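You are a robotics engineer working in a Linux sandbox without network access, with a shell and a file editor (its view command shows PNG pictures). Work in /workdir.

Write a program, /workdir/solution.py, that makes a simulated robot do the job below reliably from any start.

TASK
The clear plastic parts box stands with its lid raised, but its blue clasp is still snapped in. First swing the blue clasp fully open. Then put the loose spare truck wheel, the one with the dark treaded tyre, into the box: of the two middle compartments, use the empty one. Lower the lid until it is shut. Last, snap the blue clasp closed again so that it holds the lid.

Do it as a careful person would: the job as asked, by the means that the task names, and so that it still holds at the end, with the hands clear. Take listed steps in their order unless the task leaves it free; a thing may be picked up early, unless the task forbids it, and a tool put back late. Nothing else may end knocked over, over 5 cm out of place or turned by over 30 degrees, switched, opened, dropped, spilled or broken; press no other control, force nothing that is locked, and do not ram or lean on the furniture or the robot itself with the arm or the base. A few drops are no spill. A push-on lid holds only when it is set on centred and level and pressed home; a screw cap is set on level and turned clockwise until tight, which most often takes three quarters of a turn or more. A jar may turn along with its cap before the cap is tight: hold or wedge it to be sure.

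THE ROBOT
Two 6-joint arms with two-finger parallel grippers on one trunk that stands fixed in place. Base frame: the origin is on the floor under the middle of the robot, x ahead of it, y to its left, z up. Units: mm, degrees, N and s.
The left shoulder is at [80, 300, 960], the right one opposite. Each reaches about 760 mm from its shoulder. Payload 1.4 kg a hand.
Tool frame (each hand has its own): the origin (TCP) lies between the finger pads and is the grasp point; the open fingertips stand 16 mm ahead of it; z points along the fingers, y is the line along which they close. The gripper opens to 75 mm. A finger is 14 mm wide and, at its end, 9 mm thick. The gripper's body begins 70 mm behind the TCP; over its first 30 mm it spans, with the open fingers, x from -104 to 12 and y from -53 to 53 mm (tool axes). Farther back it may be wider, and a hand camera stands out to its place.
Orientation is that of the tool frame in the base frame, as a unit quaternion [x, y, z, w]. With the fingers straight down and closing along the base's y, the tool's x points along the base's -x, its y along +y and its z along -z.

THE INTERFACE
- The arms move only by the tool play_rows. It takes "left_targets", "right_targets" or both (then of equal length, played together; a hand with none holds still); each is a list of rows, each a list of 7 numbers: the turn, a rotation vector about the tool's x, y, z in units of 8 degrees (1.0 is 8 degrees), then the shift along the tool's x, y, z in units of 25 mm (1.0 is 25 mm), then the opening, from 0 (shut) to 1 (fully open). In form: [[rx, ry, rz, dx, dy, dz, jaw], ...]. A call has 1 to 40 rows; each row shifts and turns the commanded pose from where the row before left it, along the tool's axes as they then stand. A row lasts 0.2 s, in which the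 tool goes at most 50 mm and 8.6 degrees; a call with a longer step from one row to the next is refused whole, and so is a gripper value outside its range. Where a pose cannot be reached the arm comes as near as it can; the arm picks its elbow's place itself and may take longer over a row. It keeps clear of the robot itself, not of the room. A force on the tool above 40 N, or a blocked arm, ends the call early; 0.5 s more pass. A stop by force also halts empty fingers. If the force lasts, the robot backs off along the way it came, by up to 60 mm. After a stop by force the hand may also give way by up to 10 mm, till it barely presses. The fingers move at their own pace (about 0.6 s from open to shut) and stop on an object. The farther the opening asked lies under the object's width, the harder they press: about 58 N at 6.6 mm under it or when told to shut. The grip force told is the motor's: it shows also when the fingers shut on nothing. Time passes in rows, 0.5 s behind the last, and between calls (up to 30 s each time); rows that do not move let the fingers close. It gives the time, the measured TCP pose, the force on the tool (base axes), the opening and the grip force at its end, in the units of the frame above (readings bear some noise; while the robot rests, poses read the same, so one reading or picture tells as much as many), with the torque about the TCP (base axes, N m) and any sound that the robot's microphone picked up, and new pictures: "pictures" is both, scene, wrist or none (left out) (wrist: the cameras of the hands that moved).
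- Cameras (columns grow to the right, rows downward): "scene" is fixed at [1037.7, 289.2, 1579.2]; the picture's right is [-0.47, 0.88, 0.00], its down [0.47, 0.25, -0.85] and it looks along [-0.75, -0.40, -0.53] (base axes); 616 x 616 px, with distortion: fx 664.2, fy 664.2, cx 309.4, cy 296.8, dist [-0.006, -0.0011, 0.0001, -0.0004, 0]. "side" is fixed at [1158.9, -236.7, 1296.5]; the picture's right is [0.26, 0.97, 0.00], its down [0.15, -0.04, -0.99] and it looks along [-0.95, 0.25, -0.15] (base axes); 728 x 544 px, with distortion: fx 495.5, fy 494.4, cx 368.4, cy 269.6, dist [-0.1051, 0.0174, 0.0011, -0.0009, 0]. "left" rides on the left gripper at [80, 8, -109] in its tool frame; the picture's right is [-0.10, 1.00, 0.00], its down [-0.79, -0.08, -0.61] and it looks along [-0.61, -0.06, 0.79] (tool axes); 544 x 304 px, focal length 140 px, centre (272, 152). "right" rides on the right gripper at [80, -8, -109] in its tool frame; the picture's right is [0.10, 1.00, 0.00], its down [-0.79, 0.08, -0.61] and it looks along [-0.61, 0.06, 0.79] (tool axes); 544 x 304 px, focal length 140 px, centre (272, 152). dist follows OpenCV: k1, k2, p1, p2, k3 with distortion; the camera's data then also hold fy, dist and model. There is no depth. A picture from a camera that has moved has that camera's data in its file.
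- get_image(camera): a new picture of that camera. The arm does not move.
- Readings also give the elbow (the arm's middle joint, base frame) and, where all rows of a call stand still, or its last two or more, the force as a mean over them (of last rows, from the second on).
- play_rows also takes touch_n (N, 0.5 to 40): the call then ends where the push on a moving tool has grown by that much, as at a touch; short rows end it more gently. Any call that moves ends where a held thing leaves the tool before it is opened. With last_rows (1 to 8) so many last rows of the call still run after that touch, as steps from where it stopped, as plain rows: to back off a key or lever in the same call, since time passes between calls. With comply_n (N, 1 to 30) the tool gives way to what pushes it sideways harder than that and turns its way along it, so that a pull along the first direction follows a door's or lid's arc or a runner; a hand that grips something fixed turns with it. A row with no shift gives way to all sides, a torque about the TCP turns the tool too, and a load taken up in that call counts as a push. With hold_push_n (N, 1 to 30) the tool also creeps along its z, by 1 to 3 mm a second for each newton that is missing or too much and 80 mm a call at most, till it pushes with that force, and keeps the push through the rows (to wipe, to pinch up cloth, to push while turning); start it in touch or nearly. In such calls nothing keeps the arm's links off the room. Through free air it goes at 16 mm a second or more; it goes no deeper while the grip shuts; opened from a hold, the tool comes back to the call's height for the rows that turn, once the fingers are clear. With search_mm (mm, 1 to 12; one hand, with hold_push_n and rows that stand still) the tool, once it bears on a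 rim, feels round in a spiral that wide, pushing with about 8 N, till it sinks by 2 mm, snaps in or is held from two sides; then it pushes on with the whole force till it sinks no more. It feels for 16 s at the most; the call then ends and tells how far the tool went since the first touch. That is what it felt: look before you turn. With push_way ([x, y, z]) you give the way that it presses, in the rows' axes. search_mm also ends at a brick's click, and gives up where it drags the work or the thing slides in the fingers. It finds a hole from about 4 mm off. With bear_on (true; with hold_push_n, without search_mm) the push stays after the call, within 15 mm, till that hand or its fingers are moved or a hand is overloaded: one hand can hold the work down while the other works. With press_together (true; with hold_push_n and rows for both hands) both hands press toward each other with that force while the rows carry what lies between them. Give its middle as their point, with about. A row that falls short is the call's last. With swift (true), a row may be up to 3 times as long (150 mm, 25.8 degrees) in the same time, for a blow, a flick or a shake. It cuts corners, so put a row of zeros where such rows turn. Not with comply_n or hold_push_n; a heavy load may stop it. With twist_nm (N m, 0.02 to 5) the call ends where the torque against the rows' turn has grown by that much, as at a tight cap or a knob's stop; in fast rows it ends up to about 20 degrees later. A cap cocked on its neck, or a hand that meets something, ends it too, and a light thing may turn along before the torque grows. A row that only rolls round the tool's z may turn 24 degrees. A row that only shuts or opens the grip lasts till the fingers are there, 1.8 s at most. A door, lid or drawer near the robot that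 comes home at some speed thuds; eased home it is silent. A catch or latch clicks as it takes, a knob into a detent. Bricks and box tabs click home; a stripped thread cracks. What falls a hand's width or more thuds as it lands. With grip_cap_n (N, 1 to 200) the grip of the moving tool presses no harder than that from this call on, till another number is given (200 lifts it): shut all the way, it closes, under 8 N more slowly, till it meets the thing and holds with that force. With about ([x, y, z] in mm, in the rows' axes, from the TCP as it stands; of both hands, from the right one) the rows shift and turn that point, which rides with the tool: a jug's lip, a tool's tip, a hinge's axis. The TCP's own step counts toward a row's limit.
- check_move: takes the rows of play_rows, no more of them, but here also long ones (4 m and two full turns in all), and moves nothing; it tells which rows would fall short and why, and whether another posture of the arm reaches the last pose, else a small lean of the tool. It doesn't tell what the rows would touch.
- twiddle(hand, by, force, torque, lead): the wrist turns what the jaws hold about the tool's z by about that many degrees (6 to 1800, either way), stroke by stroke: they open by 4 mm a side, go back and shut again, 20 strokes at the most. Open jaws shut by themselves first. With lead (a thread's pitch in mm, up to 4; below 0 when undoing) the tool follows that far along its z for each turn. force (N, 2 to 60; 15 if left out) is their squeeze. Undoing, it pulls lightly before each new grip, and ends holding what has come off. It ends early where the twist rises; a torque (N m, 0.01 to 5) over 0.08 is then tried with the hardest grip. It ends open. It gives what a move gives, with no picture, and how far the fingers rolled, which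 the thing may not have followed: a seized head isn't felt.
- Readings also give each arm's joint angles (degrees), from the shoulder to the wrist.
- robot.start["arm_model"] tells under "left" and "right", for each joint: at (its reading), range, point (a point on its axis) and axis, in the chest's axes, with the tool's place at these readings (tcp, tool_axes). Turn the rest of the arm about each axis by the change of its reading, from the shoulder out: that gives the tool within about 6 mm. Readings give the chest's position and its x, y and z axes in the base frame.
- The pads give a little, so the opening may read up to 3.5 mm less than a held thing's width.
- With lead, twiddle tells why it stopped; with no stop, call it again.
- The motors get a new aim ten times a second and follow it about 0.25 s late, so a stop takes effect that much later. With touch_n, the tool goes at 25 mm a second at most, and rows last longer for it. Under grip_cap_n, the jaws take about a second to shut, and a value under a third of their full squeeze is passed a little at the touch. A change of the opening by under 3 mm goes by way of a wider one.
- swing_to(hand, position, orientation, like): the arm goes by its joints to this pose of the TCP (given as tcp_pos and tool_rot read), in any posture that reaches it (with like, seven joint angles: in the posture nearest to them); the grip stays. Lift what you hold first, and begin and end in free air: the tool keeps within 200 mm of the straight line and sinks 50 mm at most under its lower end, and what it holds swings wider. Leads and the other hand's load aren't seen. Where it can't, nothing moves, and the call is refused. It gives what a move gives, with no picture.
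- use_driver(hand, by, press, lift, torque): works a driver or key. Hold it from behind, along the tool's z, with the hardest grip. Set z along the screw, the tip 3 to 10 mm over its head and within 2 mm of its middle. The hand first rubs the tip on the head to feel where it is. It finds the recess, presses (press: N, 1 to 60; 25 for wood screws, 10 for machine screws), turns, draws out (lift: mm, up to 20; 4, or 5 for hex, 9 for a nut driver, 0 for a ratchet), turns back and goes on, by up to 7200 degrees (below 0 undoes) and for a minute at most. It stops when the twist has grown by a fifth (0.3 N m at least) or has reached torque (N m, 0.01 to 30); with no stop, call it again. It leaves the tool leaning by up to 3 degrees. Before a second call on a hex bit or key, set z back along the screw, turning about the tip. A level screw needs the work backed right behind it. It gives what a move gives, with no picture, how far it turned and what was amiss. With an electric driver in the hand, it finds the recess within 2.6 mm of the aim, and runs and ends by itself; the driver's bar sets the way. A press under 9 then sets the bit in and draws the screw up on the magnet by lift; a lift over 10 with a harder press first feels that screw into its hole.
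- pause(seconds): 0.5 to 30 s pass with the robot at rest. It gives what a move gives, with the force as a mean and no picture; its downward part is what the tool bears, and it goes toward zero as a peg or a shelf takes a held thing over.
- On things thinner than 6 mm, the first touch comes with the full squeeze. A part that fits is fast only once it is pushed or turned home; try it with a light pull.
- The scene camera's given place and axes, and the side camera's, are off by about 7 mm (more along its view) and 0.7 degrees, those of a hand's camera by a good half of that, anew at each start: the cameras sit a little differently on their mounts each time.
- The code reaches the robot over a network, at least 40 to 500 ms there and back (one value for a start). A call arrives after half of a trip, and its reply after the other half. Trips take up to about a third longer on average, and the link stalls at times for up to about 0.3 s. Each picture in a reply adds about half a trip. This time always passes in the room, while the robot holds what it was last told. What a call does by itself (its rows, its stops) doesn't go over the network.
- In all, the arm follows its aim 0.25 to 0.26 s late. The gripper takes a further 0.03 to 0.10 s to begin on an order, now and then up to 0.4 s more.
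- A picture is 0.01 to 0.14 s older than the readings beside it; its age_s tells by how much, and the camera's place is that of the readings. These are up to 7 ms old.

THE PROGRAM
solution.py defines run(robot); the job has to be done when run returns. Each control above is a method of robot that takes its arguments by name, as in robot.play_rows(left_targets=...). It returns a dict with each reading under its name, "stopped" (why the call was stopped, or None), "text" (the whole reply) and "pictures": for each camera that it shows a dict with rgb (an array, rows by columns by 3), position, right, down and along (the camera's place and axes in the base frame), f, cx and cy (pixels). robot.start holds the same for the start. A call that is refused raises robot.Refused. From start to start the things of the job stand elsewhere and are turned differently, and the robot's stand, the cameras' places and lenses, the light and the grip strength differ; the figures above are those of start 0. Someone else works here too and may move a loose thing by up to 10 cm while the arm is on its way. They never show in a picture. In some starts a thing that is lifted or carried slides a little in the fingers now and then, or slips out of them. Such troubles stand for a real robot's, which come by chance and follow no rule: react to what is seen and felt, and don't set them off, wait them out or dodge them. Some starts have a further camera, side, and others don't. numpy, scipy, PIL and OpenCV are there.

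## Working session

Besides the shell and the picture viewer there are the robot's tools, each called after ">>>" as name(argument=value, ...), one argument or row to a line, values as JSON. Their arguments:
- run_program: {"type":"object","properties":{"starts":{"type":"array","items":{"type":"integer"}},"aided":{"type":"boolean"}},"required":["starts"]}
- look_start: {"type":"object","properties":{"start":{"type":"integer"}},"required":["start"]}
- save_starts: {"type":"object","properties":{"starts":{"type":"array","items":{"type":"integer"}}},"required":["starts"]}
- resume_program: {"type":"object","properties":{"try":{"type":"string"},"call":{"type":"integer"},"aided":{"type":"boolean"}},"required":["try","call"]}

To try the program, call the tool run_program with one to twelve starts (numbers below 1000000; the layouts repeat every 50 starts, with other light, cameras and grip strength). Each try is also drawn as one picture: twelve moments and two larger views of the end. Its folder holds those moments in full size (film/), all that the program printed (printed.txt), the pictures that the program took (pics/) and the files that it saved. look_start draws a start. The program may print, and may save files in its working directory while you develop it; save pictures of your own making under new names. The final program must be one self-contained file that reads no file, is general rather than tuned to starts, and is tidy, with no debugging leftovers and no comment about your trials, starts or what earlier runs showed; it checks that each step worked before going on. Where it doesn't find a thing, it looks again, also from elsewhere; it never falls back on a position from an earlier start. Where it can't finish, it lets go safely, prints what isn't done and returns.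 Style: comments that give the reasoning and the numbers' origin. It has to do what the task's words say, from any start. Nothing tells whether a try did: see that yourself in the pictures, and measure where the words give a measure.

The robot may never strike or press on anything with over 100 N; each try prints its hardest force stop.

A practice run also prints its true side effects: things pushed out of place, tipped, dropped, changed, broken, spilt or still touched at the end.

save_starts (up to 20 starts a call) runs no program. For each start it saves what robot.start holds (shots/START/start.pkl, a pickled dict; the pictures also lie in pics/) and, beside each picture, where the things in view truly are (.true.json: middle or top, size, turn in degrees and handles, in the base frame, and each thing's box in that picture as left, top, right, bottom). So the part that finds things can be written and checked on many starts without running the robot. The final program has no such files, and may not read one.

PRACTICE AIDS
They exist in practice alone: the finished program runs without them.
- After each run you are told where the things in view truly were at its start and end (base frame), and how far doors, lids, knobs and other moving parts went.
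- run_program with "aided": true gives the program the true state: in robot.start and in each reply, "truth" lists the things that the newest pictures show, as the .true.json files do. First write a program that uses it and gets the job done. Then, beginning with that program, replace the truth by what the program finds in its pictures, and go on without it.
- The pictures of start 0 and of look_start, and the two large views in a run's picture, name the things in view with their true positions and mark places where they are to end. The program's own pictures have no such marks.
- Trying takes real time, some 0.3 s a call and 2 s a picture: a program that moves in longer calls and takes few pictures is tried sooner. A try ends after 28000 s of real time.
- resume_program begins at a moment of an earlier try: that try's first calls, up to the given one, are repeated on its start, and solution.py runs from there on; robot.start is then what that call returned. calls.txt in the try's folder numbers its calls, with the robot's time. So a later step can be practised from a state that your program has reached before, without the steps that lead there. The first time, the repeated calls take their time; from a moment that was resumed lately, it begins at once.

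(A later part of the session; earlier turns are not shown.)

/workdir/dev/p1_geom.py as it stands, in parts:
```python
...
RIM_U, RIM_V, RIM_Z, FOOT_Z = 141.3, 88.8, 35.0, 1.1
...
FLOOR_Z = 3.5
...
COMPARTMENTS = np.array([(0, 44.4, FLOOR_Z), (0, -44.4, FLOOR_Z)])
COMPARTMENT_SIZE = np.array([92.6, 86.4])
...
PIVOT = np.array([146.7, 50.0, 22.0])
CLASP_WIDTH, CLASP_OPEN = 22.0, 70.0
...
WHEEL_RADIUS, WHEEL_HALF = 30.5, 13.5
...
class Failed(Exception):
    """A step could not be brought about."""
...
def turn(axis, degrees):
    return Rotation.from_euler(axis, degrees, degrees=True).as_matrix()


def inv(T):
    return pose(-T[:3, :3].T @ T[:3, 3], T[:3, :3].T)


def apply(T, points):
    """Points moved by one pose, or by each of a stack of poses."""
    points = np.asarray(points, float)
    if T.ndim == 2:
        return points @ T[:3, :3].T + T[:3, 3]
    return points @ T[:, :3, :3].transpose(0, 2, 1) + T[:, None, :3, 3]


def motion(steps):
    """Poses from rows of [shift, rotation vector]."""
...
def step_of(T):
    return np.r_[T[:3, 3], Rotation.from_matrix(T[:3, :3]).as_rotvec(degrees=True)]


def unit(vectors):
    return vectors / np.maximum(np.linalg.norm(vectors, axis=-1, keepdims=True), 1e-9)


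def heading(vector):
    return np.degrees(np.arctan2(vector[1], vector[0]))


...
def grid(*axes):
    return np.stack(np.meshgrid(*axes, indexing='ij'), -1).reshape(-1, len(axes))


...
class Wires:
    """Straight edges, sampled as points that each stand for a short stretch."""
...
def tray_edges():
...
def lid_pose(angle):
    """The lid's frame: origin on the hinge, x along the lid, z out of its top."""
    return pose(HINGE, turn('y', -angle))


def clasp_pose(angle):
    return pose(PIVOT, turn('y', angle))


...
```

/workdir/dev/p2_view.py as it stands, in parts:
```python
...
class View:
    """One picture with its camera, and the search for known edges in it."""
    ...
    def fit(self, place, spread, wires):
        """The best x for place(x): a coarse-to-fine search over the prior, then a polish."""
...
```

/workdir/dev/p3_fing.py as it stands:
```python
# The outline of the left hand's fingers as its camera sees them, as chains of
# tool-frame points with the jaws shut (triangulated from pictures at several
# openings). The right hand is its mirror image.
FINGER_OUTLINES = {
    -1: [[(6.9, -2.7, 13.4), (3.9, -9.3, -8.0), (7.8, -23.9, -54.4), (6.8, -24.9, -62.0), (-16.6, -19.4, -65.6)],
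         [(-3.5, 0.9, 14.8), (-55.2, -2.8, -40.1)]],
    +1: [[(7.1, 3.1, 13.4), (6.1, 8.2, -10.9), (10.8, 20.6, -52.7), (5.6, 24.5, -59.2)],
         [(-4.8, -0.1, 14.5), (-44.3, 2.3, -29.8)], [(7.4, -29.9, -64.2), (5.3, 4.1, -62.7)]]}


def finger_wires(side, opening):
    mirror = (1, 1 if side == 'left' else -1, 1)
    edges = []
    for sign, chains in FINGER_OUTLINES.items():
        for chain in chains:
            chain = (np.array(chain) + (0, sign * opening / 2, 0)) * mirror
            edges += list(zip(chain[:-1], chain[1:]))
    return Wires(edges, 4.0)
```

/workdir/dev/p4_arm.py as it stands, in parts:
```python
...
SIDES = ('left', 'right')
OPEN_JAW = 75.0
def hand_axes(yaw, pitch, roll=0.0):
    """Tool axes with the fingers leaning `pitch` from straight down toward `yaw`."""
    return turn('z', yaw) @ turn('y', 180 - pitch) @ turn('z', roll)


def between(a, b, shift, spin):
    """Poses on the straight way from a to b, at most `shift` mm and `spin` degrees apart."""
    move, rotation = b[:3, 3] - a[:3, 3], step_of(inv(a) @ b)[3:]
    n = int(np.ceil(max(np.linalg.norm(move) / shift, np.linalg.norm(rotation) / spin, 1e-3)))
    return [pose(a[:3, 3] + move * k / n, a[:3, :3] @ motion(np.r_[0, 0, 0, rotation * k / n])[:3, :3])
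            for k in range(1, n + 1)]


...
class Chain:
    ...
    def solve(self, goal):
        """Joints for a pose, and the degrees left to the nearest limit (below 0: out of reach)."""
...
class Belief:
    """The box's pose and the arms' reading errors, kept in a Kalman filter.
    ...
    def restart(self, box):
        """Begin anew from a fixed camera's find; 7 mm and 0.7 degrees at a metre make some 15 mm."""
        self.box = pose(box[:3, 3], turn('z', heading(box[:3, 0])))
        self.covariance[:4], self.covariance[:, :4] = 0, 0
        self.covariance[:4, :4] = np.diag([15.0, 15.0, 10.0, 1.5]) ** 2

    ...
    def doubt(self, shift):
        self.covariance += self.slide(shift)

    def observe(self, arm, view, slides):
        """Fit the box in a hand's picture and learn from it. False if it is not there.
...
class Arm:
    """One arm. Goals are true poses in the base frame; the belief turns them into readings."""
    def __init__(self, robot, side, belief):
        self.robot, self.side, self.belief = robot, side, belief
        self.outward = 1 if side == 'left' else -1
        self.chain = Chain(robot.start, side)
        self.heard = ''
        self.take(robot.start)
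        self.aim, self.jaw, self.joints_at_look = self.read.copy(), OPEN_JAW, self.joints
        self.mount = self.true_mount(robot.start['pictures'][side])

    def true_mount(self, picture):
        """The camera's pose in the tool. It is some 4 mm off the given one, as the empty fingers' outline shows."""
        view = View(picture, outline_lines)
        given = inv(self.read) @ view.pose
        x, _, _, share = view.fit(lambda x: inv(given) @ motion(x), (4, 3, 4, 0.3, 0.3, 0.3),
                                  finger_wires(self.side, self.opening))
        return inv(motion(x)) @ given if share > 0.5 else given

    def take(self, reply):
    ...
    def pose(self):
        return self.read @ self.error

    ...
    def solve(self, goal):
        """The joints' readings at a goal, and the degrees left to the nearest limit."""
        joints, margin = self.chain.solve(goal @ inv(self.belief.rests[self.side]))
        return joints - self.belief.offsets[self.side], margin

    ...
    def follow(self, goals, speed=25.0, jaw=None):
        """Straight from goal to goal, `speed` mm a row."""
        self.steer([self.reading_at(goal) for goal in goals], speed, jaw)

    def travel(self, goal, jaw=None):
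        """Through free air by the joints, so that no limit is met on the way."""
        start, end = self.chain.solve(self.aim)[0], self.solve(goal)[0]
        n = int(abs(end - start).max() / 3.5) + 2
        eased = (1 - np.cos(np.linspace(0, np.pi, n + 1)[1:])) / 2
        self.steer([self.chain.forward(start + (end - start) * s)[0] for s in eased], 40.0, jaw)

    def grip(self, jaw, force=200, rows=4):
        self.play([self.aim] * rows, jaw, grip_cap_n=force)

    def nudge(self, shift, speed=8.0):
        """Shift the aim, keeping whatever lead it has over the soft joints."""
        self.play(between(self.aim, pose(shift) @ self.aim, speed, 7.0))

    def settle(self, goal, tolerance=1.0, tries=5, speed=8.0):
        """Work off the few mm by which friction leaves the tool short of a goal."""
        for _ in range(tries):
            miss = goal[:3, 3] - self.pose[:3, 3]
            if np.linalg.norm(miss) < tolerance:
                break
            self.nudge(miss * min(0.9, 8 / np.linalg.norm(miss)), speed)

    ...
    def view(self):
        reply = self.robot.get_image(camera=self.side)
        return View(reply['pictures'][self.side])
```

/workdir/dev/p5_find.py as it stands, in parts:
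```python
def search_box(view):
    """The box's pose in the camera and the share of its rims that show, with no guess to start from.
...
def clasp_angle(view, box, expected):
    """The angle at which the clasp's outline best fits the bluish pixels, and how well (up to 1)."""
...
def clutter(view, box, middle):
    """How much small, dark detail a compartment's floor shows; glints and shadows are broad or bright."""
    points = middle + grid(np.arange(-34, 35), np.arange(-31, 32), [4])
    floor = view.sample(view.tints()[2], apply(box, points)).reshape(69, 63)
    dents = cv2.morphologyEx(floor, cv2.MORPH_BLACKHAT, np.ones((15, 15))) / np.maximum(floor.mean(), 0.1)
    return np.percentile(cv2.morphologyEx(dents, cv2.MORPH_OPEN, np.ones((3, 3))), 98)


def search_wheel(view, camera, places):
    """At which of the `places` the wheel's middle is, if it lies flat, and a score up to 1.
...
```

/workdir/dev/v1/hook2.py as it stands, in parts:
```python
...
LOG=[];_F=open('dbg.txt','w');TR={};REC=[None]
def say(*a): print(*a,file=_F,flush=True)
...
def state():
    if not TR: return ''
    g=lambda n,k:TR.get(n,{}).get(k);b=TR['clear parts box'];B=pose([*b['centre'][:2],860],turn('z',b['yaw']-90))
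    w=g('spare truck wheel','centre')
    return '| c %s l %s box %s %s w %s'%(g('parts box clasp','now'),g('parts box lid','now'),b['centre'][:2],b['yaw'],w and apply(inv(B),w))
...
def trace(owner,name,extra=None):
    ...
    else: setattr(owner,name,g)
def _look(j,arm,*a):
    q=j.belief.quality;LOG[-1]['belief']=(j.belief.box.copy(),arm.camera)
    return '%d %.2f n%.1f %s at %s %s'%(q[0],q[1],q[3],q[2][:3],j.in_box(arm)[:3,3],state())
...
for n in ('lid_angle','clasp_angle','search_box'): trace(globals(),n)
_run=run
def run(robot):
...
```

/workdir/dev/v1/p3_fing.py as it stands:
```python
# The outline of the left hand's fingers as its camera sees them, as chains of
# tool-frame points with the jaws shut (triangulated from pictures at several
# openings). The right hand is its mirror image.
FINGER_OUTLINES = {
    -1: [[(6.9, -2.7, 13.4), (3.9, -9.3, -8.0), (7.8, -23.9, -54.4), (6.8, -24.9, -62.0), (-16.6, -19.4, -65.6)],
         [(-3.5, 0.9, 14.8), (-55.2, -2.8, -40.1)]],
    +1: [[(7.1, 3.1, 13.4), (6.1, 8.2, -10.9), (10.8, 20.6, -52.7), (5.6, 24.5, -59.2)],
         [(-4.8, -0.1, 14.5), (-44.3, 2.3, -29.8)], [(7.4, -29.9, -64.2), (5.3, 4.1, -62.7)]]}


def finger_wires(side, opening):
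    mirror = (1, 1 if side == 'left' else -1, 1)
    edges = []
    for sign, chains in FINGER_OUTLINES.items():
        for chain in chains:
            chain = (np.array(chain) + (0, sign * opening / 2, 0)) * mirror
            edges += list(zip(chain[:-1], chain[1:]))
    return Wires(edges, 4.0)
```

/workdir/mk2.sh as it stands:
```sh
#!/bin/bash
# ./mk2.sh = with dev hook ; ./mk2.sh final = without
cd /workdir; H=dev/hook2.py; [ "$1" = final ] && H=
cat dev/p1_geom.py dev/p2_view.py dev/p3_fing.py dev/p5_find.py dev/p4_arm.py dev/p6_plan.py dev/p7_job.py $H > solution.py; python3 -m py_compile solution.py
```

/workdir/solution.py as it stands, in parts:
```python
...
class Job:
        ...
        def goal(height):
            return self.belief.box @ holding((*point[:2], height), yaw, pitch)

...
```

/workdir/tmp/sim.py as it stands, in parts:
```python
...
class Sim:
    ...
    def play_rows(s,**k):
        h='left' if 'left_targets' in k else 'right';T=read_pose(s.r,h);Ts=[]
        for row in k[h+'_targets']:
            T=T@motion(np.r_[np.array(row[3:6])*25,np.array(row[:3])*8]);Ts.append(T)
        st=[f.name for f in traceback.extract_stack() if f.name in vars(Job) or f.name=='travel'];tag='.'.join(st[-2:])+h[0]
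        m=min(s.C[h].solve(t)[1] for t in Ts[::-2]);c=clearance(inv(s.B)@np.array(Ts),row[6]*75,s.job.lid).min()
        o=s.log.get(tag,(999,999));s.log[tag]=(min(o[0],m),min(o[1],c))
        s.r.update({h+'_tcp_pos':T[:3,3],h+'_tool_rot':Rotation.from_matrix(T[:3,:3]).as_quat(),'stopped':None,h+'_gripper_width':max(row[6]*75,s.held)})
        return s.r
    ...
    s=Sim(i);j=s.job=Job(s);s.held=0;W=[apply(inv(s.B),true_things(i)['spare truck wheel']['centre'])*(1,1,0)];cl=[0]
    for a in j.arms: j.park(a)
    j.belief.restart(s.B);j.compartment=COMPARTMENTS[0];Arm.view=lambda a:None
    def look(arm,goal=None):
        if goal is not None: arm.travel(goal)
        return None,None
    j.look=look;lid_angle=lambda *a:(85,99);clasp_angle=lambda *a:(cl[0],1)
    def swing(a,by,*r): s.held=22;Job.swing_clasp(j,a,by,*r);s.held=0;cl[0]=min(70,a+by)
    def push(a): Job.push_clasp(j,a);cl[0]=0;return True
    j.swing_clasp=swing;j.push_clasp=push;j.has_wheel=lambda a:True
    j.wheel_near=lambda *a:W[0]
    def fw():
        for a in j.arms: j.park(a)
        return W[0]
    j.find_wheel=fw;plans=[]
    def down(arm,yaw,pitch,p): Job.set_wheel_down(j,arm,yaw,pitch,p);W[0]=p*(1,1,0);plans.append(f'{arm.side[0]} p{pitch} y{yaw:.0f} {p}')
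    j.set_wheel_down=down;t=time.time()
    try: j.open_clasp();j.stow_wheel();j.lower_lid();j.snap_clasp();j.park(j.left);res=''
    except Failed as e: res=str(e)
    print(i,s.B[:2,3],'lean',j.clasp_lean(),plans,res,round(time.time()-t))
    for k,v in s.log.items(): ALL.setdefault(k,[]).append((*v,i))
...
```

```bash
cd /workdir && python3 - <<'E'
p='dev/p4_arm.py';s=open(p).read()
s=s.replace('''        self.mount = self.true_mount(robot.start['pictures'][side])

    def true_mount(self, picture):
        """The camera's pose in the tool. It is some 4 mm off the given one, as the empty fingers' outline shows."""
        view = View(picture, outline_lines)
        given = inv(self.read) @ view.pose
        x, _, _, share = view.fit(lambda x: inv(given) @ motion(x), (4, 3, 4, 0.3, 0.3, 0.3),
                                  finger_wires(self.side, self.opening))
        return inv(motion(x)) @ given if share > 0.5 else given
''','''        # The camera sits some 4 mm off its given place in the tool; the empty fingers' outline shows by how much.
        view = View(robot.start['pictures'][side], outline_lines)
        self.given_mount = inv(self.read) @ view.pose
        x, _, _, share = view.fit(lambda x: inv(self.given_mount) @ motion(x), (4, 3, 4, 0.3, 0.3, 0.3),
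                                  finger_wires(side, self.opening))
        self.mount = inv(motion(x * (share > 0.5))) @ self.given_mount
''')
s=s.replace('''        reply = self.robot.get_image(camera=self.side)
        return View(reply['pictures'][self.side])
''','''        view = View(self.robot.get_image(camera=self.side)['pictures'][self.side])
        # The arm creeps by up to a mm after its last reading; the picture tells where it is now.
        self.read = view.pose @ inv(self.given_mount)
        return view
''')
open(p,'w').write(s)
E
cat > dev/p6_plan.py <<'E'
# ---------------------------------------------------------------- planning

# In tool axes: the middle of the fingertips, their corner on the side away
# from the camera, and the spot between the pads that meets the tyre.
TIP, TIP_CORNER, GRASP = np.array([(1, 0, 14.0), (-5, 0, 14.5), (1, 0, 10.5)])
CAMERA, CAMERA_RADIUS = np.array([80.0, 0, -109]), 24.0
# The jaws let the wheel go 3 mm a side wider than it is.
RELEASE_JAW = 2 * WHEEL_RADIUS + 6
# The wheel's middle while it is carried: its underside is then 26 mm over the rims.
CARRY_Z = 76.0
# Wide enough for the lid to lie loose between the fingers when they dip most.
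FORK_JAW = 28.0
# Degrees kept from the joints' limits, since the readings are that much off.
JOINT_MARGIN = 3


def holding(point, yaw, pitch, spot=GRASP):
    """The tool's pose that puts a spot of the fingers on a point."""
    return pose(point, hand_axes(yaw, pitch)) @ pose(-spot)


def hand_points(jaw):
    """The fingers' outer edges and the front of the gripper's body, in tool axes."""
    edges = [[(7, 3, 14.5), (7, 9, -9.5)], [(7, 9, -9.5), (9, 24, -55)], [(-5, 2, 14.5), (-55, 3, -40)]]
    finger = np.vstack([Wires(edges, 5.0).points, np.array(edges)[:, 0]]) + (0, jaw / 2, 0)
    return np.vstack([finger, finger * (1, -1, 1), grid((-104, -45, 12), (-53, 0, 53), (-70, -100))])


def clearance(tools, jaw, lid):
    """For tool poses in the box frame: the least gap from the hand to walls, clasp, lid and bench."""
    points = apply(np.array(tools), np.vstack([hand_points(jaw), CAMERA]))

    def gap(points, low, high):
        return np.linalg.norm(np.maximum(np.maximum(low - points, points - high), 0), axis=-1)

    gaps = [gap(points, np.minimum(*edge) - (1.2, 1.2, 36), np.maximum(*edge) + 1.2)
            for edge in tray_edges() if edge[0][2] > FOOT_Z]
    gaps.append(gap(points, PIVOT - (4, 11, 8), PIVOT + (24, 11, 22)))
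    gaps.append(gap(apply(inv(lid_pose(lid)), points), np.array([0, -90, -2]), (295, 90, 2)))
    gaps = np.minimum(np.min(gaps, 0), points[..., 2] + 1)
    gaps[:, -1] -= CAMERA_RADIUS
    return gaps.min(1)


def release_point(compartment, yaw, pitch, spot, lid):
    """The cost of letting the wheel go into a compartment with the hand held so, and the best point for it.

    Wheel and fingers should both stay 7 mm from the walls, and must stay 5.
    Where that is not to be had low down, the wheel is let go a little higher.
    """
    offsets = grid(np.arange(-10, 11, 2.5), np.arange(-7.5, 8, 2.5), np.arange(4, 20, 3.0))
    points = compartment + offsets + (0, 0, WHEEL_HALF)
    room = (COMPARTMENT_SIZE / 2 - WHEEL_RADIUS - abs(offsets[:, :2])).min(1)
    tools = motion(np.c_[points, 0 * points]) @ holding((0, 0, 0), yaw, pitch, spot)
    gaps = np.minimum(clearance(tools, RELEASE_JAW, lid), room)
    costs = offsets[:, 2] - 4 * np.minimum(gaps, 7) + 100 * (gaps < 5)
    return costs.min(), points[costs.argmin()]


def lower_tip_at(point, yaw, slant):
    """The tool's pose with the jaws one above the other, dipping by `slant`, and the lower one's tip at a point."""
    return pose(point, hand_axes(yaw, 90 - slant, -90)) @ pose((0, -FORK_JAW / 2, -15))


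def fork(angle):
    """The tool's pose, in the box frame, with the lid's side edge lying on the lower finger.

    At the top the fingers lie flat along the lid, which the wrist reaches best,
    and their tips are 24 mm in from the edge. Lower down they dip toward the
    box by up to 40 degrees, to keep the hand off the bench, and are 17 mm in.
    """
    slant = np.interp(angle, (18, 50, 80), (40, 15, 0))
    depth = np.interp(angle, (18, 50), (17, 24))
    tip = (255, 90 - depth, -1.2 - depth * np.tan(np.radians(slant)))
    return lid_pose(angle) @ lower_tip_at(tip, np.interp(angle, (35, 75), (-90, -105)), slant)


def wedge(depth, height):
    """The end of the fork's way: the lower tip `depth` mm in from the side wall and `height` over the rim."""
    return lower_tip_at((111, 90 - depth, 36 + height), -90, 40)


E
cat > dev/p7_job.py <<'E'
# ----------------------------------------------------------------- the job

# Where the right hand comes and goes, in the box frame: on the robot's side,
# clear of the raised lid, with the box in view.
GATE = pose((0, 190, 170), hand_axes(-95, 40))
# Beyond this pitch the hand's camera would dip below the bench at the clasp.
STEEPEST = 56


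class Job:
    """The four steps. Each first looks how things stand, so it can be taken up again after a mishap."""

    def __init__(self, robot):
        self.robot = robot
        self.belief = Belief()
        self.left, self.right = self.arms = [Arm(robot, side, self.belief) for side in SIDES]
        self.working = list(self.arms)
        self.sights = []
        self.lid = None
        self.compartment = None

    def attempt(self, name, step):
        """Do a step. After a mishap, take the hands away, find the box afresh and try again."""
        for _ in range(4):
            try:
                if not self.sights:
                    self.find_box()
                step()
                return True
            except Failed as mishap:
                print(f'Trying to {name}: {mishap}.')
                self.clear_hands()
                self.sights = []
        return False

    # -- places

    def in_box(self, arm):
        return inv(self.belief.box) @ arm.pose

    def reaches(self, arm, *tools):
        """Whether the arm reaches poses given in the box frame, with 12 mm of stretch to spare."""
        goals = [self.belief.box @ tool for tool in tools]
        goals = [pose(12 * unit((goal[:3, 3] - arm.chain.base) * (1, 1, 0))) @ goal for goal in goals]
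        return all(arm.solve(goal)[1] > JOINT_MARGIN for goal in goals)

    def bearing(self, arm, point):
        """The heading, in the box frame, from an arm's shoulder to a point."""
        return heading(point - apply(inv(self.belief.box), arm.chain.base))

    def park(self, arm):
        """Up and out to the arm's own side, short of the bench, out of the other arm's and the cameras' way."""
        if arm not in self.working:
            return
        if self.belief.box is None:
            arm.follow([pose((0, 0, 60)) @ arm.pose])
        else:
            u, v, z = self.in_box(arm)[:3, 3]
            if z < CARRY_Z:
                arm.nudge((0, 0, CARRY_Z + 10 - z))
            if arm is self.right and np.hypot(u, v) < 400 and v < 170:
                arm.travel(self.belief.box @ GATE)
        arm.travel(pose((280, 430 * arm.outward, 1030), hand_axes(30 * arm.outward, 25)), OPEN_JAW)
        self.working.remove(arm)

    def call(self, arm):
        """Make this arm the one that works."""
        self.park(self.left if arm is self.right else self.right)
        if arm not in self.working:
            self.working.append(arm)

    def clear_hands(self):
        """Loosen whatever grip there is and park, as far as the arms can."""
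        for arm in list(self.working):
            with suppress(Failed):
                arm.grip(min(arm.opening + 8, OPEN_JAW))
                self.park(arm)

    # -- looking

    def fixed_views(self):
        for arm in self.arms:
            self.park(arm)
        names = [name for name in ('scene', 'side') if name in self.robot.start['pictures']]
        return [View(self.robot.get_image(camera=name)['pictures'][name]) for name in names]

    def sight(self, arm, view):
        """A view paired with the box's pose in it."""
        return view, inv(arm.camera) @ self.belief.box

    def glance(self, arm):
        """A hand's picture, which also brings the belief up to date if enough of the box shows."""
        view = arm.view()
        self.belief.observe(arm, view, (1.5, 12))
        return view

    def look(self, arm, tool=None):
        """Locate the box from a pose in its frame; again if the hand turns out to be well off that pose."""
        for _ in range(3):
            if tool is not None:
                arm.travel(self.belief.box @ tool)
            view, before = arm.view(), self.in_box(arm)[:3, 3]
            # The box is light: a touch shifts it by some mm, and someone may have moved it by 10 cm.
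            if not self.belief.observe(arm, view, (1.5, 12, 45)):
                raise Failed(f'the {arm.side} hand does not see the box')
            if tool is None or np.linalg.norm(self.in_box(arm)[:3, 3] - before) < 15:
                break
        return view

    def find_box(self):
        """Find the box afresh with the fixed cameras or, failing them, with a hand's."""
        finds = [(view, *search_box(view)) for view in self.fixed_views()]
        for arm in self.arms:
            if max(share for *_, share in finds) < 0.5:
                self.call(arm)
                arm.travel(pose((330, 170 * arm.outward, 1120), hand_axes(-25 * arm.outward, 45)))
                view = arm.view()
                finds.append((view, *search_box(view)))
        view, box, share = max(finds, key=lambda find: find[2])
        if share < 0.5:
            raise Failed('the box is not to be seen')
        self.belief.restart(view.pose @ box)
        self.sights = [(view, box) for view, box, share in finds if share >= 0.5]

    # -- the clasp

    def clasp_lean(self):
        """The least pitch at which the left arm reaches the clasp. Under 20 the fingers' slope meets the rim."""
        for pitch in range(20, 42, 3):
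            if self.reaches(self.left, holding((153, 50, 31), 180, pitch, TIP), self.over_clasp(pitch)):
                return pitch
        raise Failed('the clasp is out of reach')

    @staticmethod
    def over_clasp(pitch):
        """A pose from which the camera, 130 mm or more over the bench, shows both the clasp and all the rims."""
        return pose((185, 50, 84 + 0.85 * pitch), hand_axes(180, pitch))

    def look_at_clasp(self, pitch, expected):
        """The clasp's angle, and the sight in which it was found."""
        sight = self.sight(self.left, self.look(self.left, self.over_clasp(pitch)))
        angle, match = clasp_angle(*sight, expected)
        if match < 0.45:
            raise Failed('the clasp is not to be made out')
        return angle, sight

    def lean_over_clasp(self, pitch):
        """Learn the arm's error with the hand leaning as it will in the next move."""
        self.left.travel(self.belief.box @ self.over_clasp(pitch))
        self.glance(self.left)

    def swing_clasp(self, angle, by, pitch, height):
        """Pinch the clasp's sides, `height` mm up its plate, and turn the hand about its pivot.

        A pinch passes on a torque alone, so the loose box stays put. Beyond the
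        clasp's stop the hand turns about its fingertips, and the pads slip.
        Gives the angle to which the clasp was led.
        """
        arm, box = self.left, self.belief.box
        pinch = box @ holding(apply(clasp_pose(angle), (7, 0, height)), 180, pitch, TIP)
        arm.follow([pinch @ pose((0, 0, -25))], 15, jaw=CLASP_WIDTH + 20)
        arm.follow([pinch @ pose((0, 0, -4))], 6)
        arm.settle(pinch)
        # The snap needs the firmer hold.
        arm.grip(0, 15 if angle < 15 else 8, 6)
        held = abs(arm.opening - CLASP_WIDTH) < 5
        if held:
            # The aim keeps its lead over the soft joints; only the true fingertips go round the pivot.
            goals, free = [arm.aim @ arm.error], min(by, CLASP_OPEN - angle)
            lead = pose(goals[0][:3, 3] - arm.pose[:3, 3])
            for centre, degrees in ((PIVOT, free), (apply(clasp_pose(CLASP_OPEN), (7, 0, height)), by - free)):
                axis, start = lead @ box @ pose(centre), goals[-1]
                goals += [axis @ pose(rotation=turn('y', a)) @ inv(axis) @ start
                          for a in np.linspace(0, degrees, int(np.ceil(abs(degrees) / 3.5)) + 1)[1:]]
            arm.follow(goals[1:])
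        arm.grip(CLASP_WIDTH + 20)
        arm.nudge(-25 * arm.pose[:3, 2])
        arm.follow([pose((0, 0, 30)) @ arm.pose], 15, jaw=OPEN_JAW)
        self.belief.doubt(3)
        return angle + by * held

    def open_clasp(self):
        self.call(self.left)
        lean, led_to = self.clasp_lean(), 0
        for _ in range(8):
            angle, sight = self.look_at_clasp(lean, min(led_to, CLASP_OPEN))
            # Near the stop the picture reads up to 8 degrees low, so a stroke beyond the stop makes sure.
            if led_to >= CLASP_OPEN + 6 and angle >= CLASP_OPEN - 10:
                self.sights.append(sight)
                return
            led_to = self.swing_clasp(angle, min(STEEPEST - lean, CLASP_OPEN + 10 - angle), lean, 10)
        raise Failed('the clasp does not open')

    def push_clasp(self, angle):
        """Push the plate home with the shut fingertips; the lid's lip leaves no room for a pinch there.

        At a pitch of 48 the fingers' slope stands upright. The tips follow the
        plate's arc, so that they do not rub, and stop at the click. True if it came.
        """
        arm, pitch = self.left, 48

        def against(angle, gap):
            point = apply(clasp_pose(angle), (8.8, 0, 14)) + (gap, 0, 0)
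            return self.belief.box @ holding(point, 180, pitch, TIP_CORNER)

        self.lean_over_clasp(pitch)
        arm.follow([pose((0, 0, 25)) @ against(angle, 22)], 15, jaw=0)
        arm.follow([against(angle, 14)], 8)
        arm.settle(against(angle, 14), 2)
        arm.heard = ''
        # The last steps aim up to 5 mm too deep, for what error the pose may still have.
        for step in [(angle, 6), *((a, a / 15) for a in np.arange(angle - 6, 3, -7)), (0, 0), (0, -2.5), (0, -5)]:
            arm.settle(against(*step), 1, 3, 2)
            if 'click' in arm.heard:
                break
        arm.nudge(self.belief.box[:3, :3] @ (25, 0, 15))
        arm.follow([pose((0, 0, 20)) @ arm.pose], 15, jaw=OPEN_JAW)
        self.belief.doubt(3)
        return 'click' in arm.heard

    def snap_clasp(self):
        self.call(self.left)
        lean, expected, pushes, clicked = self.clasp_lean(), CLASP_OPEN, 0, False
        for _ in range(7):
            angle, sight = self.look_at_clasp(lean, expected)
            if self.lid_in([sight]):
                raise Failed('the lid is not shut')
            # The snap pulls the clasp in from 8 degrees, so it rests either at 0 or well outside.
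            if angle <= 6 and clicked or angle <= 4 and pushes > 1:
                return
            if angle > 46:
                # Only from about 40 degrees on do the fingertips get under the plate.
                by = min(angle - 38, STEEPEST - lean)
                self.lean_over_clasp(lean + by)
                expected = self.swing_clasp(angle, -by, lean + by, 17)
            else:
                clicked, pushes = self.push_clasp(angle), pushes + 1
                expected = 0 if clicked else angle
        raise Failed('the clasp does not snap in')

    # -- the wheel

    def way_in(self, arm, point, pitch):
        """The heading nearest to the arm's own plane at which it can hold the wheel at a point, or None."""
        for yaw in self.bearing(arm, point) + np.array([0, 15, -15, 30, -30, 45, -45, 60, -60, 75, -75]):
            tools = holding(point, yaw, pitch), holding((*point[:2], CARRY_Z + 6), yaw, pitch)
            if clearance(tools, OPEN_JAW, self.lid).min() > 3 and self.reaches(arm, *tools):
                return yaw
        return None

    def ways_down(self):
        """Arm, pitch, heading and point for setting the wheel into its compartment, the best way first."""
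        ways = []
        for arm in self.arms:
            for swerve, pitch in grid(np.arange(-45, 46, 15), np.arange(10, 46, 5)):
                yaw = self.bearing(arm, self.compartment) + swerve
                if self.reaches(arm, *(holding((*self.compartment[:2], z), yaw, pitch) for z in (20, CARRY_Z + 6))):
                    cost, point = release_point(self.compartment, yaw, pitch, GRASP, self.lid)
                    # A steep hand close to the arm's own plane is the surest.
                    ways.append((cost + 0.15 * pitch + 0.03 * abs(swerve), arm, pitch, yaw, point))
        return [way for cost, *way in sorted(ways, key=lambda way: way[0]) if cost < 50]

    def first_carry(self, wheel, ways):
        """The first of the ways that can also begin at the wheel, with the heading there; or None."""
        starts = {}
        for arm, pitch, yaw, point in ways:
            if (arm, pitch) not in starts:
                starts[arm, pitch] = self.way_in(arm, wheel, pitch)
            start = starts[arm, pitch]
            if start is not None and yaw is not None:
                ends = holding((*wheel[:2], CARRY_Z), start, pitch), holding((*point[:2], CARRY_Z), yaw, pitch)
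                if clearance(between(*ends, 20, 10), OPEN_JAW, self.lid).min() > 10:
                    return arm, pitch, start, yaw, point
        return None

    def plan_carry(self, wheel):
        """Arm, pitch, heading at the wheel, and heading and point where it is set down.

        The pitch is the same at both ends, so the wheel stays level. If no arm
        reaches both the wheel and the compartment, one arm first puts it in
        front of the box for the other, as far in from the bench's edge as can be.
        """
        ways = self.ways_down()
        plan = self.first_carry(wheel, ways)
        for v in (-85, -70, -55):
            relay = np.array([200, v, WHEEL_HALF + 2])
            if plan is None and self.first_carry(relay, ways):
                plan = self.first_carry(wheel, ((arm, pitch, self.way_in(arm, relay, pitch), relay)
                                                for pitch in range(10, 51, 5) for arm in self.arms))
        if plan is None:
            raise Failed('the wheel is out of reach')
        return plan

    def find_wheel(self):
        """The wheel's middle, in the box frame, from the fixed cameras or, failing them, from the left hand's."""
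        bench = grid(np.arange(330, 850, 6), np.arange(-450, 600, 6), [self.belief.box[2, 3] + WHEEL_HALF])
        places = apply(inv(self.belief.box), bench)
        finds = [search_wheel(view, inv(self.belief.box) @ view.pose, places) for view in self.fixed_views()]
        for point in ((250, -60, 190), (100, 0, 190)):
            if max(score for _, score in finds) < 0.55:
                self.call(self.left)
                view = self.look(self.left, pose(point, hand_axes(200, 45)))
                finds.append(search_wheel(view, inv(self.belief.box) @ self.left.camera, places))
        place, score = max(finds, key=lambda find: find[1])
        if score < 0.5:
            raise Failed('the wheel is not to be seen')
        return place

    def wheel_near(self, arm, view, guess):
        """The wheel's middle as a hand sees it, within the 10 cm and a bit by which it may have been moved."""
        camera, steps = inv(self.belief.box) @ arm.camera, np.arange(-125, 126, 5)
        places = grid(steps + guess[0], steps + guess[1], [WHEEL_HALF])
        places[:, 2] += FLOOR_Z * (abs(places[:, :2]) < (RIM_U, RIM_V)).all(1)
        place, score = search_wheel(view, camera, places)
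        wheel, share = fit_wheel(view, inv(camera) @ pose(place), (10, 10, 10, 2, 2, 0.1))
        if score < 0.35 or share < 0.5:
            raise Failed('the wheel is not where it was')
        return (camera @ wheel)[:3, 3]

    def is_stowed(self, wheel):
        """Whether the wheel lies within its compartment and below the rims, give or take 4 mm."""
        inside = (abs(wheel - self.compartment)[:2] < COMPARTMENT_SIZE / 2 - WHEEL_RADIUS + 4).all()
        return inside and wheel[2] + WHEEL_HALF < RIM_Z + 2

    @staticmethod
    def has_wheel(arm):
        """The pads give by about 2 mm."""
        return abs(arm.opening + 2 - 2 * WHEEL_RADIUS) < 7

    def hover(self, arm, wheel, yaw, pitch):
        """Close in on the wheel in two looks. Gives its middle, and whether the open jaws stand right above it."""
        arm.travel(self.belief.box @ holding((*wheel[:2], CARRY_Z + 6), yaw, pitch), OPEN_JAW)
        seen = self.wheel_near(arm, self.glance(arm), wheel)
        if np.linalg.norm(seen - wheel) > 40 or self.is_stowed(seen):
            return seen, False
        # The fingertips are then 20 mm over the wheel and 10 over the rims.
        arm.follow([self.belief.box @ holding(seen + (0, 0, 38), yaw, pitch)], 15)
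        wheel = self.wheel_near(arm, self.glance(arm), seen)
        return wheel, np.linalg.norm(wheel - seen) < 15

    def carry(self, arm, wheel, start, pitch, yaw, point):
        """Pick the wheel up and set it down at the point; after a mishap, back where it was."""
        grasp = self.belief.box @ holding(wheel, start, pitch)
        arm.settle(pose((0, 0, 2 * WHEEL_HALF + 2)) @ grasp, 1.5, 3)
        self.lower(arm, grasp)
        # Firm enough for the 40 mm between rubber and pads to stay put, yet within what a toy tyre bears.
        arm.grip(0, 35, 6)
        if not self.has_wheel(arm):
            raise Failed('the fingers missed the wheel')
        raised = pose((0, 0, CARRY_Z - wheel[2])) @ grasp
        try:
            arm.follow([raised], 10)
            self.set_down(arm, yaw, pitch, point)
        except Failed:
            if self.has_wheel(arm):
                arm.nudge((0, 0, raised[2, 3] - arm.pose[2, 3]))
                arm.follow([raised], 15)
                self.lower(arm, pose((0, 0, 3)) @ grasp)
            raise
        arm.grip(RELEASE_JAW)
        arm.nudge((0, 0, 30), 6)
        arm.follow([self.belief.box @ holding((*point[:2], CARRY_Z + 6), yaw, pitch)], 12, jaw=OPEN_JAW)
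        self.belief.doubt(3)

    @staticmethod
    def lower(arm, goal):
        """Straight down to a goal. The last 5 mm go by the readings, as the soft joints may sink that much."""
        arm.nudge((0, 0, goal[2, 3] + 5 - arm.pose[2, 3]), 5)
        arm.settle(goal, 1.5, 3)

    def set_down(self, arm, yaw, pitch, point):
        """Bring the held wheel to a point, allowing for how it has come to sit in the fingers."""
        arm.follow([self.belief.box @ holding((*point[:2], CARRY_Z), yaw, pitch)], 18)
        into_box = abs(point[0]) < RIM_U
        view = self.look(arm) if into_box else self.glance(arm)
        level = inv(holding((0, 0, 0), 0, pitch))
        wheel, share = fit_wheel(view, inv(arm.mount) @ level, (6, 1.5, 6, 4, 8, 0.1))
        spot = (arm.mount @ wheel)[:3, 3] if share > 0.5 else GRASP
        if into_box:
            point = release_point(self.compartment, yaw, pitch, spot, self.lid)[1]
        above = self.belief.box @ holding((*point[:2], CARRY_Z - 10), yaw, pitch, spot)
        arm.follow([pose((0, 0, 6)) @ above], 12)
        arm.settle(above, 1.5, 4)
        if not self.has_wheel(arm):
            raise Failed('the wheel slipped out')
        self.lower(arm, self.belief.box @ holding(point, yaw, pitch, spot))

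    def stow_wheel(self):
        self.lid = self.lid_in(self.sights)
        if self.lid < 60:
            raise Failed('the lid is not up')
        if self.compartment is None:
            self.compartment = min(COMPARTMENTS, key=lambda c: sum(clutter(*sight, c) for sight in self.sights))
        wheel = self.find_wheel()
        for _ in range(8):
            # A wheel that seems to be in its place gets a close look from the pose that would put it there.
            if self.is_stowed(wheel) and self.ways_down():
                arm, pitch, start, point = self.ways_down()[0]
                yaw = start
            else:
                arm, pitch, start, yaw, point = self.plan_carry(wheel)
            if arm not in self.working:
                # Each arm learns its own error, and the bench's height, at the box.
                self.call(arm)
                self.look(arm, GATE if arm is self.right else pose((185, 30, 110), hand_axes(185, max(pitch, 30))))
            wheel, ready = self.hover(arm, wheel, start, pitch)
            if ready:
                self.carry(arm, wheel, start, pitch, yaw, point)
                wheel = self.wheel_near(arm, self.glance(arm), point)
            if self.is_stowed(wheel):
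                return
        raise Failed('the wheel does not get into its compartment')

    # -- the lid

    @staticmethod
    def lid_in(sights):
        """The lid's angle in these sights; 0 if no edge of it shows apart from the rims."""
        angle, evidence = lid_angle(sights)
        return angle if evidence > 60 else 0.0

    def fork_lid(self):
        """Take the raised lid's side edge loosely between the right hand's fingers. Gives the lid's angle."""
        arm = self.right
        # The lid lies in the middle between the open fingers when they are 12 mm over.
        arm.travel(self.belief.box @ fork(self.lid) @ pose((0, 12, -80)), OPEN_JAW)
        angle, evidence = lid_angle([self.sight(arm, arm.view())], self.lid - 10, self.lid + 10)
        if evidence < 15:
            raise Failed('the lid is not where it was')
        astride = self.belief.box @ fork(angle) @ pose((0, 12, 0))
        try:
            arm.follow([astride @ pose((0, 0, -50)), astride], 10)
            arm.settle(astride, 2, 3)
            arm.grip(FORK_JAW)
        except Failed:
            self.leave_raised_lid()
            raise
        return angle

    def leave_raised_lid(self):
        self.right.grip(OPEN_JAW)
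        self.right.nudge(-80 * self.right.pose[:3, 2])

    def lead_lid(self, start, end):
        """Move the fork along the lid's arc, in steps of 2.5 degrees."""
        angles = np.linspace(start, end, int(abs(end - start) / 2.5) + 2)
        self.right.follow([self.belief.box @ fork(angle) for angle in angles], 12)

    def ease_lid_down(self, top):
        """Let the lid ride down on the lower finger; a firm grip would drag the light box after the arm's errors."""
        arm = self.right
        try:
            for start, end in ((top - 3, 40), (40, 14)):
                self.lead_lid(start, end)
                self.belief.doubt(3)
                self.glance(arm)
            arm.follow([self.belief.box @ wedge(13, 16)], 4)
            arm.settle(self.belief.box @ wedge(13, 14), 1.5, 3, 3)
        except Failed:
            # Below 70 degrees the lid would fall, so it goes back up before the hand lets go.
            here = self.in_box(arm)[:3, 3]
            self.lead_lid(min(np.arange(6, top), key=lambda a: np.linalg.norm(fork(a)[:3, 3] - here)), top - 3)
            self.leave_raised_lid()
            raise
        self.glance(arm)
        # The lid is flush with the wall, so the finger has to leave before it is shut. The tip, 3 mm
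        # thick, draws out 5 mm over the rim; the lid slides down it and drops that last bit.
        try:
            for depth, height in ((11, 10), (7, 6.5), (3, 5), (-1, 5), (-5, 5), (-10, 5)):
                arm.settle(self.belief.box @ wedge(depth, height), 1, 3, 2)
        finally:
            arm.nudge(self.belief.box[:3, :3] @ (0, 30, 15))
            self.belief.doubt(3)

    def lower_lid(self):
        arm = self.right
        self.call(arm)
        self.lid = self.lid_in([*self.sights, self.sight(arm, self.look(arm, GATE))])
        if self.lid >= 60:
            self.ease_lid_down(self.fork_lid())
        self.lid = self.lid_in([self.sight(arm, self.look(arm, pose((70, 125, 110), hand_axes(-90, 35))))])
        if self.lid:
            raise Failed(f'the lid stands at {self.lid:.0f} degrees')


def run(robot):
    job = Job(robot)
    steps = [('open the clasp', job.open_clasp), ('put the wheel into its compartment', job.stow_wheel),
             ('shut the lid', job.lower_lid), ('snap the clasp closed', job.snap_clasp)]
    while steps and job.attempt(*steps[0]):
        steps.pop(0)
    job.clear_hands()
    print('Not done: ' + '; '.join(name for name, _ in steps) + '.' if steps else 'Done.')
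E
python3 - <<'E'
p='/workdir/dev/hook2.py';s=open(p).read()
a=s.index('def _look');b=s.index('_run=run')
s=s[:a]+'''FITS=[];_fit=View.fit
def fit2(v,*a):
    r=_fit(v,*a);FITS.append(r);return r
View.fit=fit2
_obs=Belief.observe
def obs2(b,arm,view,slides):
    FITS.clear();p0=(inv(b.box)@arm.pose)[:3,3];ok=_obs(b,arm,view,slides);p=(inv(b.box)@arm.pose)[:3,3]
    LOG[-1]['belief']=(b.box.copy(),arm.camera)
    say(REC[0].n,'obs',arm.side[0],int(ok),'/'.join('%d:%.2f'%f[2:] for f in FITS),'n%.1f'%np.linalg.norm(FITS[0][0]),'d',p-p0,'at',p.round(),state());return ok
Belief.observe=obs2
_fw=fit_wheel
def fit_wheel(*a):
    r=_fw(*a);say(REC[0].n,'fit_wheel d',step_of(inv(a[1])@r[0])[:5],'%.2f'%r[1]);return r
for n in ('plan_carry','find_wheel','wheel_near','swing_clasp','push_clasp','carry','open_clasp','stow_wheel','lower_lid','snap_clasp','find_box'): trace(Job,n)
trace(Arm,'grip',lambda a,*r:'w %.1f'%a.opening)
for n in ('lid_angle','clasp_angle','search_box','search_wheel'): trace(globals(),n)
'''+s[b:]
open(p,'w').write(s)
p='/workdir/tmp/sim.py';s=open(p).read()
a=s.index('    for a in j.arms: j.park(a)');b=s.index('    print(i,s.B')
s=s[:a]+'''    for a in j.arms: j.park(a)
    j.belief.restart(s.B);j.compartment=COMPARTMENTS[0];Arm.view=lambda a:None;Belief.observe=lambda *a:True;j.lid=85.;lid=[85.];W[0][2]=13.5
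    lid_angle=lambda *a:(85,99);clasp_angle=lambda *a:(cl[0],1);j.lid_in=lambda s:lid[0];fit_wheel=lambda *a:(np.eye(4),0)
    def swing(a,by,*r): s.held=22;x=Job.swing_clasp(j,a,by,*r);s.held=0;cl[0]=min(70,a+by);return x
    def push(a): Job.push_clasp(j,a);cl[0]=0;return True
    def ease(a): Job.ease_lid_down(j,a);lid[0]=0.
    j.swing_clasp=swing;j.push_clasp=push;j.has_wheel=lambda a:True;j.ease_lid_down=ease
    j.wheel_near=lambda *a:W[0]
    def fw():
        for a in j.arms: j.park(a)
        return W[0]
    j.find_wheel=fw;plans=[]
    def down(arm,yaw,pitch,p): Job.set_down(j,arm,yaw,pitch,p);W[0]=np.r_[p[:2],13.5];plans.append(f'{arm.side[0]} p{pitch} y{yaw:.0f} {p}')
    j.set_down=down;t=time.time()
    try: j.open_clasp();j.stow_wheel();j.lower_lid();j.snap_clasp();j.clear_hands();res=''
    except Failed as e: res=str(e)
'''+s[b:]
s=s.replace("s.job.lid).min()","s.job.lid or 0).min()")
open(p,'w').write(s)
E
./mk2.sh && time python3 tmp/sim.py 0 14 25 2
```

```text
0 [ 480. -141.] lean 20 ['r p45 y-57 [ 5.  39.4 30. ]']  3
14 [530.  45.] lean 20 ['l p25 y-125 [-2.5 39.4 24. ]']  2
25 [ 530. -173.] lean 20 ['l p25 y-153 [200.  -85.   15.5]', 'r p30 y-124 [-5.  39.4 21. ]']  7
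2 [580. -33.] lean 20 ['l p45 y-128 [-5.  39.4 30. ]']  2
parkl margin 15 (2) clear 32 (14)
park.travell margin 15 (2) clear 42 (2)
parkr margin 15 (14) clear 30 (14)
park.travelr margin 15 (14) clear 67 (14)
look.travell margin 22 (25) clear 28 (2)
open_clasp.swing_claspl margin 24 (25) clear -1 (0)
look.travelr margin 22 (0) clear 40 (2)
hover.travelr margin 30 (25) clear 43 (25)
stow_wheel.hoverr margin 33 (25) clear 19 (25)
stow_wheel.carryr margin 32 (25) clear 6 (25)
carry.lowerr margin 42 (25) clear 6 (25)
carry.set_downr margin 37 (25) clear 33 (0)
set_down.lowerr margin 50 (25) clear 16 (25)
fork_lid.travelr margin 34 (25) clear 47 (0)
lower_lid.fork_lidr margin 35 (25) clear 13 (2)
ease_lid_down.lead_lidr margin 34 (0) clear 0 (0)
lower_lid.ease_lid_downr margin 21 (0) clear 3 (2)
lean_over_clasp.travell margin 25 (25) clear 53 (2)
snap_clasp.swing_claspl margin 21 (25) clear 0 (0)
snap_clasp.push_claspl margin 41 (14) clear 0 (0)
clear_handsl margin 23 (25) clear 53 (25)
hover.travell margin 26 (25) clear 50 (25)
stow_wheel.hoverl margin 29 (25) clear 45 (2)
stow_wheel.carryl margin 21 (14) clear 8 (14)
carry.lowerl margin 38 (25) clear 8 (2)
carry.set_downl margin 23 (14) clear 33 (2)
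set_down.lowerl margin 28 (14) clear 11 (25)
real	0m30.432s
user	0m24.961s
sys	0m4.079s
```

```bash
cd /workdir && python3 - <<'E'
p='dev/p7_job.py';s=open(p).read()
s=s.replace("        # Firm enough for the 40 mm between rubber and pads to stay put, yet within what a toy tyre bears.\n","        # 35 N hold a toy wheel many times over, without squashing its tyre.\n")
open(p,'w').write(s)
E
./mk2.sh
cat > dev/sumry.py <<'E'
# sumry.py run-prefix : one line per try
import glob,re,sys,pickle
for d in sorted(glob.glob(f'/workdir/runs/{sys.argv[1]}*')):
    t=open(d+'/dbg.txt').read();L=t.splitlines()
    g=lambda k:[l for l in L if k in l]
    cl=[re.search(r'-> \((\S+) (\S+)\)',l).groups() for l in g(' clasp_angle ')]
    lid=[re.search(r'-> \((\S+) (\S+)\)',l).groups() for l in g(' lid_angle ')]
    ob=[l.split() for l in g(' obs ')];sh=[max(float(x.split(':')[1]) for x in o[4].split('/')) for o in ob if o[3]=='1']
    print(d.split('/')[-1],'clasp',' '.join(a for a,b in cl),'m%.2f'%min([float(b) for a,b in cl] or [0]),'lid',' '.join('%s:%.0f'%(a,float(b)) for a,b in lid),
      'obs %d/%d %.2f'%(len(sh),len(ob),min(sh or [0])),'plan',[re.search(r'-> \((\S+ \S+)',l).group(1) for l in g(' plan_carry ') if '->' in l],
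      [re.sub(r"[{}':]|heard",'',l[9:]).strip()[:70] for l in g('!call')])
E
```

```text
(no output)
```

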